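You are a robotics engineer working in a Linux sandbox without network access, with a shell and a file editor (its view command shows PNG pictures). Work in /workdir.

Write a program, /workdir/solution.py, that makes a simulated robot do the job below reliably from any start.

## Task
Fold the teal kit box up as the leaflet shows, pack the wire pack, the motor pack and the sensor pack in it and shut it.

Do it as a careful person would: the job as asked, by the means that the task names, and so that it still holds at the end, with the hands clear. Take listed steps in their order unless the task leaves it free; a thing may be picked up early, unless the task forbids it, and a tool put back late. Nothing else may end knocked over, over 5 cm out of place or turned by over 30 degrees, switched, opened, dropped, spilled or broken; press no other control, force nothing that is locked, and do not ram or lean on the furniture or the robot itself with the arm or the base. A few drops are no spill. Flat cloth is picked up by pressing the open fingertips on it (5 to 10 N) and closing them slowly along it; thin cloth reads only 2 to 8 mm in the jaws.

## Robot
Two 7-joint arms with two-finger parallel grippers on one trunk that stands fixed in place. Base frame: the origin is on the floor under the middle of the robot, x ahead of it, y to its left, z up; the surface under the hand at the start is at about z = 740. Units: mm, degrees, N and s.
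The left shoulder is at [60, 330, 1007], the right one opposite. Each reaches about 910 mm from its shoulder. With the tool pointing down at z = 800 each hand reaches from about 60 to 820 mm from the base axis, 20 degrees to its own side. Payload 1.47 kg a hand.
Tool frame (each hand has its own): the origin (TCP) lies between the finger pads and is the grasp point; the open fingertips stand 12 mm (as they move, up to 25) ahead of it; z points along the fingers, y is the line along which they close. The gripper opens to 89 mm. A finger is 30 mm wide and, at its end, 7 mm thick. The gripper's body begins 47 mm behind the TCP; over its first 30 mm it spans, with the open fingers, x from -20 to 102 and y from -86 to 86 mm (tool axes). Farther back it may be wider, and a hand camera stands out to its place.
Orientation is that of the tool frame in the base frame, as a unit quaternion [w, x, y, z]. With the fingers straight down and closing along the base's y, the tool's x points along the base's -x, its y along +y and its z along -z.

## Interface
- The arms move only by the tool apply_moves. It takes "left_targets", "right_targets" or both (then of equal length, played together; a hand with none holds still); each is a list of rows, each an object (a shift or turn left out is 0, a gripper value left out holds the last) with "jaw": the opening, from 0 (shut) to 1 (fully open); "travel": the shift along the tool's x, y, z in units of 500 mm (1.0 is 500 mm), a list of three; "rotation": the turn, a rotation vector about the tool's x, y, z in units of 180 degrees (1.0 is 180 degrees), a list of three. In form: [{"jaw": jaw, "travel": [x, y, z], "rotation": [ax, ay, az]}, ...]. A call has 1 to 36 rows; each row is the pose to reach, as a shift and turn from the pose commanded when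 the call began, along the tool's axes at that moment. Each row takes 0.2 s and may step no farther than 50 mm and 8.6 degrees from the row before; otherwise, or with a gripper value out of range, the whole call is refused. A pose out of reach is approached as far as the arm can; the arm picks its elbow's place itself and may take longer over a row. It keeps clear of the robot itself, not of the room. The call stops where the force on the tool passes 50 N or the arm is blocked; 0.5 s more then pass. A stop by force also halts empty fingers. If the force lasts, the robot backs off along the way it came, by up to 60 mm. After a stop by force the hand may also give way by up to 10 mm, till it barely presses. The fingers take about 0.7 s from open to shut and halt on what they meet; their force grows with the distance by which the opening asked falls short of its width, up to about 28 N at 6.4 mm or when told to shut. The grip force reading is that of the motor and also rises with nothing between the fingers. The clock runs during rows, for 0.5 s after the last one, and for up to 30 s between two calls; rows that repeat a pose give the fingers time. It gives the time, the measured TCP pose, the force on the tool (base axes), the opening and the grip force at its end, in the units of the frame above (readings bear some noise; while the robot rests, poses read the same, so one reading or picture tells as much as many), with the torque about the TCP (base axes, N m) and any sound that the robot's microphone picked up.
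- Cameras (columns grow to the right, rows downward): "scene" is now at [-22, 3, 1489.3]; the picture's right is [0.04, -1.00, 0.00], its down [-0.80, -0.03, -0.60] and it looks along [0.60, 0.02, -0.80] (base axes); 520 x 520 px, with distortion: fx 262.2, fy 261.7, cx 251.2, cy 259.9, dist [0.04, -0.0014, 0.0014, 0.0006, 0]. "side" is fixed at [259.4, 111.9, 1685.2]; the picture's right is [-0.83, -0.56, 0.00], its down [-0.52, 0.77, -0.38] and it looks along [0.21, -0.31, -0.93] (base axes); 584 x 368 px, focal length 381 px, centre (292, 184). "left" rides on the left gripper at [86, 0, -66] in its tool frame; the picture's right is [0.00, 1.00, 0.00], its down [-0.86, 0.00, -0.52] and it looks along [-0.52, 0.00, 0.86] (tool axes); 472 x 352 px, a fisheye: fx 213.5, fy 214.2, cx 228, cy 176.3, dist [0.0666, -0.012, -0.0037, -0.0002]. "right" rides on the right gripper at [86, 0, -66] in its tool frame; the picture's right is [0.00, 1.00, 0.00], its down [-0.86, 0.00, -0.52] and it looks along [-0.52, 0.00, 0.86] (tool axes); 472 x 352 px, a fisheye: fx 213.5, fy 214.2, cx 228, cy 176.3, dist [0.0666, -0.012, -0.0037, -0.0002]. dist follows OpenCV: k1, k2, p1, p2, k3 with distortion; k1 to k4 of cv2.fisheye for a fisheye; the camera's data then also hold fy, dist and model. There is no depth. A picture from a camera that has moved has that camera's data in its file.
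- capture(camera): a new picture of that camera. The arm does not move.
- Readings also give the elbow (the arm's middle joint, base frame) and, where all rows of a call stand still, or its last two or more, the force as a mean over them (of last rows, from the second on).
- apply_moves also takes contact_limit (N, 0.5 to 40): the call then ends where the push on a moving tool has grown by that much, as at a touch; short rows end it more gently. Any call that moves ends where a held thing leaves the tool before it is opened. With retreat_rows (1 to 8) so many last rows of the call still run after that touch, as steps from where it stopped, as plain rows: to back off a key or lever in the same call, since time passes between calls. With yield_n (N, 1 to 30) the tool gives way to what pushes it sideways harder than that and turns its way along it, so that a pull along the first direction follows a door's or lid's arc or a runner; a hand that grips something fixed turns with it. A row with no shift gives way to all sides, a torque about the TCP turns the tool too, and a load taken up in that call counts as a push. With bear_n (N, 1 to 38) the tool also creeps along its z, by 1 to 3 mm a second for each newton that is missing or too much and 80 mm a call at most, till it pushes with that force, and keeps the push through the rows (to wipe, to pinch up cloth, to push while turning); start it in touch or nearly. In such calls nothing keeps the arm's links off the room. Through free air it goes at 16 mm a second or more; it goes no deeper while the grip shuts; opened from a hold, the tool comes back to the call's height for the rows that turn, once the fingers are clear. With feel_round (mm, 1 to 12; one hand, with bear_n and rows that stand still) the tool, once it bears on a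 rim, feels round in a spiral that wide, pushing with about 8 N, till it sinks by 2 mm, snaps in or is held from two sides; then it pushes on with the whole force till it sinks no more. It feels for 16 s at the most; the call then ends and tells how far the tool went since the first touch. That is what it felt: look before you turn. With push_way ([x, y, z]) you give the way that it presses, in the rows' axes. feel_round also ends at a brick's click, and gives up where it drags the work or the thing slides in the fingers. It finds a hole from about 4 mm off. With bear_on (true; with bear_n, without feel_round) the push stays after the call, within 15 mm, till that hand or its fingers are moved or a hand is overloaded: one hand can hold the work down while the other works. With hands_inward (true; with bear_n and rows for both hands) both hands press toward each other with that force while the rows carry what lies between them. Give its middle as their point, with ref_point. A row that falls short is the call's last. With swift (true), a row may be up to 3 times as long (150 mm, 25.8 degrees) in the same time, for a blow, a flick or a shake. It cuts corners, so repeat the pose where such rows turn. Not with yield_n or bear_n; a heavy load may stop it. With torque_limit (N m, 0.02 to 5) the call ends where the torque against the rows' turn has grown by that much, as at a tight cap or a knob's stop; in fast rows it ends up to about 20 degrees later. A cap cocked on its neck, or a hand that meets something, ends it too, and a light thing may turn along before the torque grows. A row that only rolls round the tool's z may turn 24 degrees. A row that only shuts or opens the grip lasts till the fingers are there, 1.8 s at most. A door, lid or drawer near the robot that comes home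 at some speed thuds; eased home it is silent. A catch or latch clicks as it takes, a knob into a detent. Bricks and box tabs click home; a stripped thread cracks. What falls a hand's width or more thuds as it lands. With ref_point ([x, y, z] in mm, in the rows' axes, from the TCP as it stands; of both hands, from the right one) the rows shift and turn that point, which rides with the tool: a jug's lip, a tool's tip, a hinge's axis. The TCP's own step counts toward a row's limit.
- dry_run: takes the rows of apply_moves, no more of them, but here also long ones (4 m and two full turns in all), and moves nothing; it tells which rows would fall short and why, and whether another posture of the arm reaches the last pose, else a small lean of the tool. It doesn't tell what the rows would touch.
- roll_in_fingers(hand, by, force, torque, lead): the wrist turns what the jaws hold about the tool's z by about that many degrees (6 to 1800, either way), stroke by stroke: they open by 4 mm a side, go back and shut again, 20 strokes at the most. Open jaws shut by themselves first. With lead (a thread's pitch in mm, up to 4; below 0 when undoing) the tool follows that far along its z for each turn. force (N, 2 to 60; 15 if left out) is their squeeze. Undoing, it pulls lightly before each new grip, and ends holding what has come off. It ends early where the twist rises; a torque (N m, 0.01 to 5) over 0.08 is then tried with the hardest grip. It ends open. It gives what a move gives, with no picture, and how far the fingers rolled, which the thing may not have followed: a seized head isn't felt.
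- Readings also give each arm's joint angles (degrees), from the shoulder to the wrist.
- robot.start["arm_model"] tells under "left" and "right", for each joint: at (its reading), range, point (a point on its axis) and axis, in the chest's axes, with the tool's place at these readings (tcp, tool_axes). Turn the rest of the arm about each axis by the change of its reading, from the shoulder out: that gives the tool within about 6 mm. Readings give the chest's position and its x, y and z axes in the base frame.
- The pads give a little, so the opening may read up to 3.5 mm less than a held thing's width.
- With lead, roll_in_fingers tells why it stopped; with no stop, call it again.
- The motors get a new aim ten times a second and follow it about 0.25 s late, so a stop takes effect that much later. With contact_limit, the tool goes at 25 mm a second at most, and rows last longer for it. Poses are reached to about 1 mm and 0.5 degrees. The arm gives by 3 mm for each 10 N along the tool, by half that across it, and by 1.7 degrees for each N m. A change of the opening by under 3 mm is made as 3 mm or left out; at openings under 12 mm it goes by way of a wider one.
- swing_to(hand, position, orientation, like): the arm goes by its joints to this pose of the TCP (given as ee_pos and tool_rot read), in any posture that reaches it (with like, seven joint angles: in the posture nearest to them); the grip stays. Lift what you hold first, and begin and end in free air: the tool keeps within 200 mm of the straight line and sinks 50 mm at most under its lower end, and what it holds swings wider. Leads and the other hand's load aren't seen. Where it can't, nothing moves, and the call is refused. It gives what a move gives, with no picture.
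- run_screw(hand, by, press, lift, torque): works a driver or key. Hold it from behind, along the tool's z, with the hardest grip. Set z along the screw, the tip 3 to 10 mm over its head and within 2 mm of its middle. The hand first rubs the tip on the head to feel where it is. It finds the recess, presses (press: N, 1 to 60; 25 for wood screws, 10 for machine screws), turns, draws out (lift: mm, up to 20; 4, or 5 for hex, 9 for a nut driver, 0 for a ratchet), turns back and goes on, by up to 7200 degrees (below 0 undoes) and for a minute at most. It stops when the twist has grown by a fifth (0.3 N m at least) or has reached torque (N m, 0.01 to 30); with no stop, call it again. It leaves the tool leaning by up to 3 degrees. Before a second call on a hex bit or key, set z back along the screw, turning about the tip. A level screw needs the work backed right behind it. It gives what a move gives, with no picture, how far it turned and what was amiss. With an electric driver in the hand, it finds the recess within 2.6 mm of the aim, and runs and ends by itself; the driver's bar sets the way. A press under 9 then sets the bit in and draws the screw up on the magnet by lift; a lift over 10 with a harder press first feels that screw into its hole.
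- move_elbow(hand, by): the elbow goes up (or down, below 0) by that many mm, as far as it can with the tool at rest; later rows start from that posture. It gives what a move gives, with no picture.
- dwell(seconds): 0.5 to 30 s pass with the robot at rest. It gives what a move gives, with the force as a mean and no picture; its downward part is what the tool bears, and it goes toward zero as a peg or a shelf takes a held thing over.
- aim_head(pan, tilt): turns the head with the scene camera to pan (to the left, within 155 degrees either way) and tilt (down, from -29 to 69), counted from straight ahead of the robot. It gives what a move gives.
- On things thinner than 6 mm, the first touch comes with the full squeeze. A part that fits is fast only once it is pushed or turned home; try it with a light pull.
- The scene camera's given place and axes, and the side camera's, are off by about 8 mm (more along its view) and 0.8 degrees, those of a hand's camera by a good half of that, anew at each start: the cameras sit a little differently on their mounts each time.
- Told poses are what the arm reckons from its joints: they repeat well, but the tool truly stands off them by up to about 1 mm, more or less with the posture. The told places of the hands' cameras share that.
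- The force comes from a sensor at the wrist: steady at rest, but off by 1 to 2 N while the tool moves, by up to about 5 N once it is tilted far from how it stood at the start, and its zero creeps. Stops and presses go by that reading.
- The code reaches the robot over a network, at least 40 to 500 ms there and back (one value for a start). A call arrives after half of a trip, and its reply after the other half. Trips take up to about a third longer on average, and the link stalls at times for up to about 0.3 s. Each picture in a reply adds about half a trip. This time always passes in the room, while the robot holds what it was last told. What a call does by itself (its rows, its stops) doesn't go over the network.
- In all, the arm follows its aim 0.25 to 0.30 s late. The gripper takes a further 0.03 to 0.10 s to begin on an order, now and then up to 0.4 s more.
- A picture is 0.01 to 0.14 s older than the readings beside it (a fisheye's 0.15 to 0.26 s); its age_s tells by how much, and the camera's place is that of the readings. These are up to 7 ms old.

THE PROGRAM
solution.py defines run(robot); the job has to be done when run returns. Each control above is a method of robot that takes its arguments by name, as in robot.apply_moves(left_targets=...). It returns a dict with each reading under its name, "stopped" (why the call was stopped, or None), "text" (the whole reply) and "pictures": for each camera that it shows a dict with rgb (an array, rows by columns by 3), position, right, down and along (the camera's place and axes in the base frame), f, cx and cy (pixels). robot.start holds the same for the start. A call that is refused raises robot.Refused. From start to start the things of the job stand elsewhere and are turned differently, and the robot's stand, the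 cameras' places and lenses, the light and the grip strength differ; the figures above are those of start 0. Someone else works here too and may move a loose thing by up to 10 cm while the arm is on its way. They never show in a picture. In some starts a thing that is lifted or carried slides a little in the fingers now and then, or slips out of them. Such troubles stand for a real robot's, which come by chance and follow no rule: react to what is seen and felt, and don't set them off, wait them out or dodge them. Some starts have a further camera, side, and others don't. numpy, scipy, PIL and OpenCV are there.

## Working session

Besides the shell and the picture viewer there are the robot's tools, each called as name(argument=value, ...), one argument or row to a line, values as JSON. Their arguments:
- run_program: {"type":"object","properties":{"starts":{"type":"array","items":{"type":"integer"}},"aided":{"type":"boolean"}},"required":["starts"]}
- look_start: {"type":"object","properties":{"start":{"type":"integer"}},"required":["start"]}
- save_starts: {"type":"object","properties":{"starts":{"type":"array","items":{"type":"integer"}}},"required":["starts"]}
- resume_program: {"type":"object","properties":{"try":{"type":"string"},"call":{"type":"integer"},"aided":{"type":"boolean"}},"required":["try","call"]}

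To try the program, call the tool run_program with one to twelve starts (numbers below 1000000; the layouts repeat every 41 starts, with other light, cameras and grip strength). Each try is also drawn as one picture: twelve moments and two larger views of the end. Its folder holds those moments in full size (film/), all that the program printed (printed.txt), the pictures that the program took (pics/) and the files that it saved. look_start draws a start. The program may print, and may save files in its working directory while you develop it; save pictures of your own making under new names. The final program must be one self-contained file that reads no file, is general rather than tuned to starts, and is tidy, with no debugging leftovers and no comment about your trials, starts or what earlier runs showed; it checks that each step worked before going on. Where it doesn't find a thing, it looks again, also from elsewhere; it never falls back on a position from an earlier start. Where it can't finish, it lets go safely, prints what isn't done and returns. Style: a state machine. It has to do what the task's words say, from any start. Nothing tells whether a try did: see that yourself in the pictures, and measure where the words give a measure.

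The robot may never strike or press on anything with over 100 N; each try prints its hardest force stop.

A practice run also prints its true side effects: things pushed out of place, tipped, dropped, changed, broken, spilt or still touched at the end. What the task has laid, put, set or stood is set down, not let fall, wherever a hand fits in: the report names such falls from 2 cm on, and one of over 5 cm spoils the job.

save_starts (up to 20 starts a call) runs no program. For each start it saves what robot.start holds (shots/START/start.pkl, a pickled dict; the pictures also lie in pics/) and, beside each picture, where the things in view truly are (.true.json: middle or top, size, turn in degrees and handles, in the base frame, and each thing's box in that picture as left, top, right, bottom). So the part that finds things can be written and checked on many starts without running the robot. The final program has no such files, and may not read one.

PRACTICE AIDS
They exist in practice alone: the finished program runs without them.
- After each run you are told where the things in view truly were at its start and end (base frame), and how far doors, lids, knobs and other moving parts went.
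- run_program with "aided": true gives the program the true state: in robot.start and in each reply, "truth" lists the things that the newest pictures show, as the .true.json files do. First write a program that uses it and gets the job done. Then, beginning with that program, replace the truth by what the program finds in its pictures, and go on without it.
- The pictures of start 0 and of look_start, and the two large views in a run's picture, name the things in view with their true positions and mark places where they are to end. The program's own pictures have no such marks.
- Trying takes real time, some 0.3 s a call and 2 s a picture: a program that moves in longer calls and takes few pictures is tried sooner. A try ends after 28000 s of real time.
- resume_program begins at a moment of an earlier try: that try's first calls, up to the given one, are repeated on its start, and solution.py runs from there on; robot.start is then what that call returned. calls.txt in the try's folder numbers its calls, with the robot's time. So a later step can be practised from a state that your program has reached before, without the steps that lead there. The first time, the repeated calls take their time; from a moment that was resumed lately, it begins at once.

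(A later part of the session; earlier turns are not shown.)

```bash
cd /workdir && ls && wc -l src/*.py && cat src/a_base.py src/b_model.py
```

```text
L
L2
T
__pycache__
build.py
clear.py
dev
pics
runs
shots
solution.py
src
start0
summ.py
v
  125 src/a_base.py
  120 src/b_model.py
  247 src/c_sight.py
  134 src/d_room.py
  288 src/e_arms.py
  554 src/f_job.py
   12 src/t1.py
    9 src/t2.py
   16 src/t3.py
   16 src/t4.py
   10 src/t5.py
   26 src/t6.py
   48 src/t_sight.py
  118 src/z_debug.py
 1723 total
import re
from itertools import permutations, product

import cv2
import numpy as np
from scipy.ndimage import map_coordinates
from scipy.optimize import least_squares
from scipy.spatial.transform import Rotation

EX, EY, UP = np.eye(3)
DOWN = -UP
OPEN = 88.8
HANDS = {"left": 1, "right": -1}


# ---------------------------------------------------------------- geometry

def vec(*v):
    return np.array(v, float)


def norm(v):
    return float(np.linalg.norm(v))


def unit(v):
    return np.asarray(v, float) / norm(v)


def sind(a):
    return np.sin(np.radians(a))


def cosd(a):
    return np.cos(np.radians(a))


def wrap(a):
    return (a + 180) % 360 - 180


def heading(v):
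    return np.degrees(np.arctan2(v[1], v[0]))


def other(hand):
    return "left" if hand == "right" else "right"


def turn(axis, degrees):
    return Rotation.from_rotvec(unit(axis) * np.radians(degrees)).as_matrix()


def leaning(toward, angle):
    """The way the fingers point when the hand leans over towards that side."""
    return DOWN * cosd(angle) - np.asarray(toward) * sind(angle)


def inside(outline, points, margin=0.0):
    """Which points lie within a convex outline, grown by the margin."""
    edges = np.roll(outline, -1, 0) - outline
    normals = edges[:, ::-1] * [1, -1] / np.linalg.norm(edges, axis=1)[:, None]
    normals *= np.sign(((outline - outline.mean(0)) * normals).sum(1))[:, None]
    return (points[..., :2] @ normals.T - (outline * normals).sum(1) <= margin).all(-1)


def tip_reach(opening):
    """How far the fingertips stand ahead of the TCP; the fingers swing on 55 mm links."""
    return np.sqrt(55.0 ** 2 - (35.5 - (OPEN - min(opening, OPEN)) / 2) ** 2) - 30.0


class Pose:
    """A hand's TCP, its axes (as columns) and its opening."""

    def __init__(self, p, R, opening):
        self.p, self.R, self.opening = np.asarray(p, float), R, opening

    @property
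    def tip(self):
        return self.p + self.R[:, 2] * tip_reach(self.opening)

    def shifted(self, d):
        return Pose(self.p + d, self.R, self.opening)

    def opened(self, opening):
        return Pose(self.p, self.R, opening)

    def swivel(self, goal):
        return Rotation.from_matrix(self.R.T @ goal.R).as_rotvec()

    def near(self, goal, distance, angle):
        return norm(goal.p - self.p) < distance and np.degrees(norm(self.swivel(goal))) < angle

    def between(self, goal, t):
        return Pose(self.p + (goal.p - self.p) * t, self.R @ Rotation.from_rotvec(self.swivel(goal) * t).as_matrix(),
                    self.opening + (goal.opening - self.opening) * t)

    def towards(self, goal, step, least=1):
        """Evenly spaced poses from here (left out) to the goal."""
        n = int(np.ceil(max(least, norm(goal.p - self.p) / step - 1e-6, np.degrees(norm(self.swivel(goal))) / 7)))
        return [self.between(goal, t) for t in np.arange(1, n + 1) / n]


class Frame:
    """A level frame with its origin on the table."""

    def __init__(self, x, y, z, yaw):
        self.o, self.yaw, self.M = vec(x, y, z), wrap(yaw), turn(UP, yaw)

    def world(self, p):
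        return self.o + np.asarray(p, float) @ self.M.T

    def local(self, p):
        return (np.asarray(p, float) - self.o) @ self.M

    def way(self, d):
        return self.M @ np.asarray(d, float)

    def pose(self, tip, fingers, camera, opening):
        """The pose that puts the middle between the fingertips at 'tip'."""
        z, x = unit(self.way(fingers)), self.way(camera)
        x = unit(x - z * (x @ z))
        return Pose(self.world(tip) - z * tip_reach(opening), np.column_stack([x, np.cross(z, x), z]), opening)


# ---------------------------------------------------------------- the kit

# The box's frame: origin under the middle of its floor, y towards the front wall, x to the far side.
CARD = 3.0
PACKS = {"wire pack": (84.0, 36.0, 18.0), "motor pack": (56.0, 40.0, 22.0), "sensor pack": (62.0, 42.0, 18.0)}
SIDES = {"near": -1, "far": 1}
ENDS = {"back": -1, "front": 1}
GRIP_HEIGHT = 4.5
# Each pack's x in the box, and whether it is gripped by its ends.
BERTHS = {"wire pack": (-46, False), "motor pack": (1, True), "sensor pack": (50, True)}
# The panels that are folded straight up: a point on the crease, the way to the free edge and how far that is.
FOLDS = {"near side": ((-86.5, 0, 0), -EX, 50.5), "far side": ((86.5, 0, 0), EX, 50.5),
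         "near wing": ((-82, -205, 0), -EX, 43), "far wing": ((82, -205, 0), EX, 43),
         "flap": ((0, -256, 0), -EY, 43)}
LOCKED = {"front wall": 90, "wall top": 84, "inner wall": 95, "near side": 89, "far side": 89,
          "near front ear": 90, "far front ear": 90}


class Panel:
    """A stiff piece of the flat blank, hinged to its parent; 'out' points from the crease to its free edge."""

    def __init__(self, parent, crease, out, outline):
        self.parent, self.out, self.outline = parent, out, np.array(outline, float)
        self.crease = out * abs(crease) + UP * CARD / 2


def make_panels():
    def strip(y0, w0, y1, w1):
        return [(-w0, y0), (w0, y0), (w1, y1), (-w1, y1)]

    panels = {"floor": Panel(None, 0, EY, strip(-71.5, 86.5, 71.5, 86.5)),
              "front wall": Panel("floor", 71.5, EY, strip(71.5, 86, 122.5, 86)),
              "wall top": Panel("front wall", 122.5, EY, strip(122.5, 84, 129.5, 84)),
              "inner wall": Panel("wall top", 129.5, EY, strip(129.5, 83, 178.5, 80)),
              "back wall": Panel("floor", 71.5, -EY, strip(-71.5, 86, -123, 86)),
              "lid": Panel("back wall", 123, -EY, strip(-123, 82, -256, 82)),
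              "flap": Panel("lid", 256, -EY, strip(-256, 77, -299, 67))}
    side = np.array([(86.5, -68), (137, -68), (137, 68), (86.5, 68)])
    ear = np.array([(89, 68), (135, 68), (135, 109), (125, 128), (89, 128)])
    wing = np.array([(82, -131), (92, -134), (102, -140), (112, -153), (125, -178), (125, -233), (82, -249)])
    tab = np.array([(30, 178.5), (62, 178.5), (62, 181), (30, 181)])
    for name, sx in SIDES.items():
        panels[f"{name} side"] = Panel("floor", 86.5, EX * sx, side * [sx, 1])
        panels[f"{name} wing"] = Panel("lid", 82, EX * sx, wing * [sx, 1])
        panels[f"{name} tab"] = Panel("inner wall", 178.5, EY, tab * [sx, 1])
        for end, sy in ENDS.items():
            panels[f"{name} {end} ear"] = Panel(f"{name} side", 68, EY * sy, ear * [sx, sy])
    return panels


PANELS = make_panels()


def make_rim():
    """Points along the panels' outlines: panel, place, outward normal and whether the edge is a cut one."""
    owner, places, normals = [], [], []
    for i, panel in enumerate(PANELS.values()):
        for a, b in zip(panel.outline, np.roll(panel.outline, -1, 0)):
            n, normal = int(norm(b - a) / 6), unit((b - a)[::-1] * [1, -1])
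            normal *= np.sign((a - panel.outline.mean(0)) @ normal)
            for k in range(n):
                owner.append(i)
                places.append([*(a + (b - a) * (k + 0.5) / n), CARD / 2])
                normals.append([*normal, 0])
    places, normals = np.array(places), np.array(normals)
    joined = np.any([inside(panel.outline, places + normals * 0.5) for panel in PANELS.values()], 0)
    return np.array(owner), places, normals, ~joined


RIM_OWNER, RIM_PLACE, RIM_NORMAL, RIM_CUT = make_rim()


class Box:
    """Where the box lies and how far each of its creases is folded."""

    def __init__(self, frame, angles=None):
        self.frame, self.angles = frame, dict(angles or dict.fromkeys(PANELS, 0.0))

    def folded(self, angles):
        return Box(self.frame, {**self.angles, **angles})

    def placings(self):
        """For each panel, the turn and shift that take it from the flat blank to its place."""
        placed = {None: (self.frame.M, self.frame.o)}
        for name, panel in PANELS.items():
            R, t = placed[panel.parent]
            if self.angles[name]:
                fold = turn(np.cross(panel.out, UP), self.angles[name])
                R, t = R @ fold, t + R @ (panel.crease - fold @ panel.crease)
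            placed[name] = R, t
        return np.array([placed[n][0] for n in PANELS]), np.array([placed[n][1] for n in PANELS])

    def outlines(self):
        return [np.insert(panel.outline, 2, CARD / 2, 1) @ R.T + t
                for panel, R, t in zip(PANELS.values(), *self.placings())]

    def rim(self, eye, which=slice(None)):
        """The rim points on those faces that the eye sees, with their outward normals and the faces' normals."""
        R, t = (x[RIM_OWNER[which]] for x in self.placings())
        points = np.einsum("nij,nj->ni", R, RIM_PLACE[which]) + t
        faces = R[:, :, 2] * np.sign(((eye - points) * R[:, :, 2]).sum(1))[:, None]
        return points + faces * CARD / 2, np.einsum("nij,nj->ni", R, RIM_NORMAL[which]), faces

    def crossings(self, eye, points):
        """For each point and panel, at what share of the way to the point the sight line meets the panel."""
        shares = np.full((len(points), len(PANELS)), np.inf)
        for i, (panel, R, t) in enumerate(zip(PANELS.values(), *self.placings())):
            start, ways = (eye - t) @ R, (points - eye) @ R
            share = (CARD / 2 - start[2]) / np.where(np.abs(ways[:, 2]) < 1e-6, 1e-6, ways[:, 2])
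            hit = inside(panel.outline, start + ways * share[:, None], 1.0) & (share > 0)
            shares[hit, i] = share[hit]
        return shares


def pack_rim(name, frame):
    length, width, _ = PACKS[name]
    ring = [(1, 1), (1, 0), (1, -1), (0, -1), (-1, -1), (-1, 0), (-1, 1), (0, 1)]
    return frame.world([(a * length / 2, b * width / 2, 0) for a, b in ring])
```

```bash
cd /workdir && cat src/e_arms.py && cat dev/p_dry2.py
```

```text
# ---------------------------------------------------------------- the arms

class Setback(Exception):
    """A step did not go as it should."""


def need(condition, trouble):
    if not condition:
        raise Setback(trouble)


class Arms:
    """Moves along absolute poses, and keeps track of what the robot was last told."""

    def __init__(self, robot):
        self.robot, self.reply, self.heard = robot, robot.start, ""
        self.told = {hand: self.pose(hand) for hand in HANDS}
        chest, axes = np.array(robot.start["chest position"]), np.array(robot.start["chest axes"])
        self.shoulders = {hand: chest + robot.start["arm_model"][hand]["point"][0] @ axes for hand in HANDS}

    def pose(self, hand):
        w, x, y, z = self.reply[hand + "_tool_rot"]
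        return Pose(self.reply[hand + "_ee_pos"], Rotation.from_quat([x, y, z, w]).as_matrix(),
                    self.reply[hand + "_opening"])

    def force(self, hand):
        return np.array(self.reply[hand + "_wrist_force"], float)

    def give(self, hand, push):
        """How far to aim past a contact for the springy arm to push on it with that force."""
        out = unit((self.told[hand].p - self.shoulders[hand]) * [1, 1, 0])
        return push * [0.56, 0.56, 0.44] + 0.18 * (out * push[2] + UP * (out @ push))

    def strain(self, hand, wrist, camera):
        """By how much an upright hand there, with its camera on that heading, is out of easy reach."""
        x, y = np.moveaxis(wrist[..., :2] - self.shoulders[hand][:2], -1, 0)
        distance, twist = np.hypot(x, y), np.abs(camera - np.degrees(np.arctan2(y, x)))
        return np.maximum(0, np.maximum(280 - distance, 1.5 * (distance - 670))) + 4 * np.maximum(0, twist - 162)

    def into_reach(self, hand, point):
        """The level shift that brings a point well within the hand's reach."""
        out = (point - self.shoulders[hand]) * [1, 1, 0]
        return unit(out) * (np.clip(norm(out), 330, 630) - norm(out))

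    def effort(self, way, origins, yaw):
        """The strain of a way to do a task, with the box at these origins and that heading."""
        places = [(hand, origins + turn(UP, yaw) @ vec(x, y, 0), wrap(2 * yaw) / 2 + camera)
                  for hand, x, y, camera in way]
        return (sum(self.strain(*place) ** 2 for place in places)
                + sum(self.crowding(hand, wrist, places[0][1]) ** 2 for hand, wrist, _ in places if hand != way[0][0]))

    def crowding(self, hand, wrist, intruder):
        """By how much the other hand, which rises as it works, comes too close under this arm."""
        arm, off = ((p - self.shoulders[hand])[..., :2] for p in (wrist, intruder))
        share = np.clip((arm * off).sum(-1) / (arm * arm).sum(-1), 0, 1)
        return 2 * np.maximum(0, 105 - np.linalg.norm(off - arm * share[..., None], axis=-1))

    def resync(self, hand):
        self.told[hand] = self.pose(hand).opened(self.told[hand].opening)

    def take(self, reply):
        self.reply = reply
        self.heard += " ".join(re.findall(r"heard: (.*)", reply["text"]))

    def rows(self, hand, poses):
        start = self.told[hand]
        return [{"travel": (start.R.T @ (q.p - start.p) / 500).tolist(),
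                 "rotation": (start.swivel(q) / np.pi).tolist(),
                 "jaw": float(np.clip(q.opening / OPEN, 0, 1))} for q in poses]

    def path(self, hand, poses, step):
        poses = [self.told[hand], *poses]
        return [q for a, b in zip(poses, poses[1:]) for q in a.towards(b, step)]

    def play(self, tracks, carrying=False, **options):
        """Runs the hands' tracks together; tells whether a touch that was asked for ended them."""
        while n := max(len(track) for track in tracks.values()):
            tracks = {hand: track + track[-1:] * (n - len(track)) for hand, track in tracks.items()}
            count, before = min(n, 24), dict(self.told)
            rows = {hand + "_targets": self.rows(hand, track[:count]) for hand, track in tracks.items()}
            self.take(self.robot.apply_moves(**rows, **options))
            stop = self.reply["stopped"]
            if not stop:
                self.told.update({hand: track[count - 1] for hand, track in tracks.items()})
                tracks = {hand: track[count:] for hand, track in tracks.items()}
                continue
            row = re.search(r"row (\d+)", stop)
            done = min(int(row[1]), count) - 1 if row else count - 1
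            for hand in HANDS:
                self.told[hand] = self.pose(hand).opened((tracks[hand][done] if hand in tracks else before[hand]).opening)
            if "as much as was asked" in stop:
                return True
            need("held thing" in stop and not carrying, stop)
            tracks = {hand: self.path(hand, tracks[hand][done:] if hand in tracks else [before[hand]], 45)
                      for hand in HANDS}
        return False

    def move(self, hand, *poses, step=35.0, rest=0, **options):
        track = self.path(hand, poses, step)
        return self.play({hand: track + track[-1:] * rest}, **options)

    def bumps(self, hand, *poses, step=25.0, **options):
        """Moves with care and tells whether something stopped the hand; one touch alone may be a mere jolt."""
        return all(self.move(hand, *way, step=step, contact_limit=4, **options) for way in (poses, poses[-1:]))

    def travel(self, goals, **options):
        """Takes the hands through free air in step, turning each the way its wrist allows, and sees them arrive."""
        for _ in range(3):
            legs = {}
            for hand, goal in goals.items():
                start, halfway = self.told[hand], self.told[hand].between(goal, 0.5)
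                first, last = (wrap(heading(q.R[:, 0]) + 35 * HANDS[hand]) for q in (start, goal))
                if abs(last - first) > 150:
                    halfway.R = turn(UP, (last - first) / 2) @ start.R
                legs[hand] = (start, halfway), (halfway, goal)
            n = max(len(a.towards(b, 42)) for pair in legs.values() for a, b in pair)
            self.play({hand: [q for a, b in pair for q in a.towards(b, 42, n)] + [goals[hand]]
                       for hand, pair in legs.items()}, **options)
            for hand in goals:
                self.resync(hand)
            if all(self.told[hand].near(goal, 4, 2) for hand, goal in goals.items()):
                return
        raise Setback("a hand can't get to its place")

    def swing(self, hand, pose):
        """Goes by the joints to a pose, into the plain posture with the elbow over the arm's plane."""
        first = -HANDS[hand] * heading(pose.p - self.shoulders[hand])
        last = wrap(first + HANDS[hand] * heading(pose.R[:, 0]))
        x, y, z, w = Rotation.from_matrix(pose.R).as_quat()
        self.take(self.robot.swing_to(hand=hand, position=pose.p.tolist(), orientation=[w, x, y, z],
                                      like=[first, -15, 0, 130, 0, 65, last]))
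        self.resync(hand)

    def wait(self, seconds):
        self.take(self.robot.dwell(seconds=seconds))

    def press(self, hand, spot, force):
        """Comes down on the spot and stays there, pushing straight down with that force."""
        need(not self.bumps(hand, spot.shifted(UP * 7)), "something is in the way")
        self.move(hand, spot.shifted(UP * 4), rest=1)
        idle = self.force(hand)
        self.resync(hand)
        aim = spot.shifted(self.give(hand, DOWN * force * 0.75))
        for _ in range(5):
            self.move(hand, aim, step=4, rest=1)
            felt = self.force(hand) - idle
            if felt[2] > 0.87 * force and norm(felt[:2]) < 4:
                break
            aim = aim.shifted(self.give(hand, 0.9 * (felt - UP * force)))
        need(felt[2] > 0.7 * force and abs(self.pose(hand).p[2] - spot.p[2]) < 5, "the hand found no hold")

    def lift_off(self, hand, height):
        here = self.pose(hand).opened(self.told[hand].opening)
        self.play({hand: self.path(hand, [here.shifted(UP * 3)], 6)
                   + here.shifted(UP * 3).towards(here.shifted(UP * height), 30)})


class Crease:
    """Poses for folding a panel about its crease: r runs outwards from the crease, z up from the table."""

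    def __init__(self, frame, at, out, camera, length):
        self.frame, self.at, self.out, self.camera, self.length = frame, vec(*at), out, camera, length

    def pad(self, r, z, opening, tilt):
        """The end of the outer finger's pad at r, z, with the hand leaning outwards."""
        across = self.out * cosd(tilt) - UP * sind(tilt)
        return self.frame.pose(self.at + self.out * r + UP * z - across * opening / 2,
                               leaning(self.out, tilt), self.camera, opening)

    def tip(self, r, z, tilt):
        """The leading corner of the shut fingers at r, z."""
        return self.pad(r + 7 * cosd(tilt), z - 7 * sind(tilt), 0, tilt)

    @staticmethod
    def face(angle, rho):
        """The point on the panel's outer face that is rho from the crease."""
        return (rho * cosd(angle) + CARD / 2 * sind(angle), CARD / 2 + rho * sind(angle) - CARD / 2 * cosd(angle))

    def behind(self, angle, tilt, depth):
        """The shut fingers against the panel's outer face, reaching that far past its edge."""
        if angle >= 90 - tilt:
            return self.tip(*self.face(angle, self.length - depth), tilt)
        r, z = self.face(angle, self.length)
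        depth = min(depth, z - 6)
        return self.tip(r - depth * sind(tilt), z - depth * cosd(tilt), tilt)

    def pry(self, arms, hand, top, push=12, opening=45, tilt=6, wait=0):
        """Lifts the panel off the table by the friction of a pad that is pressed against its edge."""
        out = self.frame.way(self.out)

        def beside(gap, z):
            return self.pad(self.length + gap, z, opening, tilt)

        def at(angle):
            along, normal = out * cosd(angle) + UP * sind(angle), UP * cosd(angle) - out * sind(angle)
            r, h = self.face(angle, self.length - further)
            load = normal * np.interp(angle, [0, 12], [1, 3.3]) - along * push
            return self.pad(r - z * sind(angle), h + z * cosd(angle), opening, tilt).shifted(arms.give(hand, load))

        z, further = 7 * sind(tilt) - 0.5, 0.0
        arms.move(hand, beside(6, 70), beside(6, z + 12), beside(6, z + 4), rest=1)
        idle = arms.force(hand)
        arms.resync(hand)
        for sink in range(4):
            arms.move(hand, beside(6, z - sink), step=4)
            borne = (arms.force(hand) - idle)[2]
            if borne > 0.6:
                z += max(0, borne - 1) / 2.4 - sink
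                break
        arms.move(hand, beside(-1.5, z), step=3)
        for _ in range(6):
            arms.move(hand, at(0), step=3, rest=1)
            pushed = (arms.force(hand) - idle) @ out
            if pushed > push - 2:
                break
            further += min(3, (push - pushed) * 0.56)
        need(pushed > push / 2, "the finger missed the edge")
        for angles in np.array_split(np.linspace(0, top, 19)[1:], 6):
            further += np.clip(0.4 * (push - 1 - pushed), -1, 1.5)
            arms.move(hand, *map(at, angles))
            pushed = (arms.force(hand) - idle) @ (out * cosd(angles[-1]) + UP * sind(angles[-1]))
        caught = pushed > 3
        if wait:
            arms.wait(wait)
        arms.move(hand, *map(at, np.linspace(top, top / 2, 4)[1:]))
        arms.move(hand, beside(14, self.face(top / 2, self.length)[1] + 4), step=12)
        need(caught, "the edge slipped off the finger")

    def overbend(self, arms, hand, start, end, wait, tilts=(12, 20), depth=7):
        """Pushes the raised panel over and holds it there, so that it springs back only part of the way."""
        def at(angle):
            return self.behind(angle, np.interp(angle, [26, 110], tilts), np.interp(angle, [100, 135], [12, depth]))

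        out = self.frame.way(self.out)
        arms.move(hand, at(start).shifted(out * 12), at(start).shifted(out * 8), rest=2)
        arms.resync(hand)
        arms.move(hand, *map(at, np.linspace(start, end, 12)), step=12, rest=4)
        aim = at(end)
        for _ in range(4):
            miss = at(end).p - arms.pose(hand).p
            if miss @ (UP * cosd(end) - out * sind(end)) < 1.5:
                break
            aim = aim.shifted(miss * 0.8)
            arms.move(hand, aim, step=4, rest=4)
        arms.wait(wait)
        back = 0.57 * end - 18
        arms.move(hand, *map(at, np.linspace(end, back, 7)[1:]), at(back).shifted(UP * 60), step=20)




class Lid:
    """Poses for shutting the lid, given the angles of the back wall's and the lid's creases."""

    def __init__(self, frame):
        self.frame = frame
        self.on_pack = frame.pose((BERTHS["sensor pack"][0], 0, CARD + PACKS["sensor pack"][2] + 7 * sind(25)),
                                  leaning(EY, 25), EX, 0)
        self.on_rim = frame.pose((86.5, 56 - 15 * cosd(50), 52 + 15 * sind(50)), leaning(EY, 50), -EY, 0)

    @staticmethod
    def point(back, lid, rho, inward):
        """The point that is rho along the lid and that far off its inner side."""
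        a = back + lid
        return vec(0, -71.5 - 51.5 * cosd(back) - rho * cosd(a) + inward * sind(a),
                   CARD / 2 + 51.5 * sind(back) + rho * sind(a) + inward * cosd(a))

    def wing(self, back, lid, opening, short=0):
        """The fingers astride the near wing, or that far short of it."""
        fingers = leaning(EY, back + lid - 38)
        tip = self.point(back, lid, 68, 16) - EX * 82 - fingers * short
        return self.frame.pose(tip, fingers, EY, CARD).opened(opening)

    def push(self, back, lid, tilt, rho=105):
        """The shut fingers against the lid's outer face."""
        off = CARD / 2 + 7 * abs(sind(back + lid + tilt))
        return self.frame.pose(self.point(back, lid, rho, -off), leaning(-EY, tilt), EX, 0)

    def clamp(self, lid, gap=0.5):
        """One finger on the lid and one behind the back wall."""
        p, q = self.point(90, lid, 60, -CARD / 2), vec(0, -73 - gap, 29)
        return self.frame.pose((p + q) / 2, leaning(-EY, heading((p - q)[1:])), EX, norm(p - q))

    def tuck(self, lid, flap, rho, tilt, gap=0):
        """The shut fingers against the flap's outer face."""
        off = CARD / 2 + gap
        p = self.point(90, lid, 133 + rho * cosd(flap) + off * sind(flap), rho * sind(flap) - off * cosd(flap))
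        return self.frame.pose(p + (EY * cosd(tilt) - UP * sind(tilt)) * 7, leaning(EY, tilt), EX, 0)
def _cal(self):
    A = self.arms
    def dry(tr):
        n = max(map(len, tr.values()))
        t = self.robot.r.dry_run(**{h + '_targets': A.rows(h, t + t[-1:] * (n - len(t))) for h, t in tr.items()})['text']
        o = ''
        for h, body in re.findall(r'(left|right) hand would fall short: (.*)', t):
            m = re.search(r'\(row (\d+): ([^;]*); short by ([\d.]+) mm and ([\d.]+)', body)
            o += h[0].upper() + (m[1] + ('A' if 'other arm' in m[2] else 's' if 'stretched' in m[2] else 'j' if 'joint' in m[2] else 'b') + '%.0f' % max(float(m[3]), float(m[4])) if m else '?')
        return o or '.'
    A.travel({h: Frame(400, 200 * s, 740, 60 * s).pose((0, 0, 200), DOWN, EX, 20) for h, s in HANDS.items()})
    for yaw in (0, -15):
      for sx, worker, lean in ((-1, 'left', 0), (-1, 'left', 20), (-1, 'right', 0), (1, 'right', 0)):
        line = 'wing %d %s lean%d yaw%d:' % (sx, worker, lean, yaw)
        for x in (360, 410, 460):
            for y in (-200, -150, -100):
                f = Frame(*Frame(x, y, 740, yaw).world((0, 205, 0)), yaw); cam = EY * HANDS[worker]
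                c = Crease(f, (82 * sx, -205, 0), EX * sx, cam, 43)
                stage = f.pose(vec(sx * 60, -205, 130) + cam * 170, DOWN, cam, 45)
                spot = f.pose((-58 * sx, -205, 3), leaning(-cam, lean), EX if lean else -cam, 0)
                line += ' ' + dry({other(worker): [spot.shifted(UP * 80), spot], worker: [stage, stage, c.pad(49, 100, 45, 6), c.pad(49, 0, 45, 6), c.pad(13, 42, 45, 6), c.behind(90, 18, 12), c.behind(152, 20, 7)]})
            line += ' |'
        log(line)
    A.travel({h: Frame(400, 200 * s, 740, 0).pose((0, 0, 200), DOWN, EX, 20) for h, s in HANDS.items()})
    for yaw in (-15, 0, 20, 40):
        for x in (350, 400, 450, 500):
            line = 'lid yaw%d x%d:' % (yaw, x)
            for y in (-120, -50, 20, 90, 160):
                f = Frame(x, y, 740, yaw); L = Lid(f)
                up = f.pose((-40, -200, 200), DOWN, EX, 0); front = f.pose((0, 150, 130), leaning(EY, 40), EX, 0)
                a = dry({'left': [L.on_pack.shifted(UP * 80), L.on_pack], 'right': [L.wing(0, 0, 24, 50).shifted(UP * 50), L.wing(0, 0, 24), L.wing(40, 0, 0), L.wing(75, 0, 0), L.wing(38, 0, 24, 70), up]})
                b = dry({'left': [L.on_rim.shifted(UP * 40)] + [L.on_rim] * 4 + [front, L.tuck(64, 60, 32, 40), L.tuck(77, 105, 20, 25), front], 'right': [up, L.push(26, 0, 62, 165), L.push(50, 10, 58), L.push(90, 45, 54, 65), L.clamp(48), L.clamp(64), L.clamp(64), L.clamp(77), L.clamp(94)]})
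                line += ' %s/%s' % (a, b)
            log(line)
    raise Halt()
Job.calibrate = _cal
```

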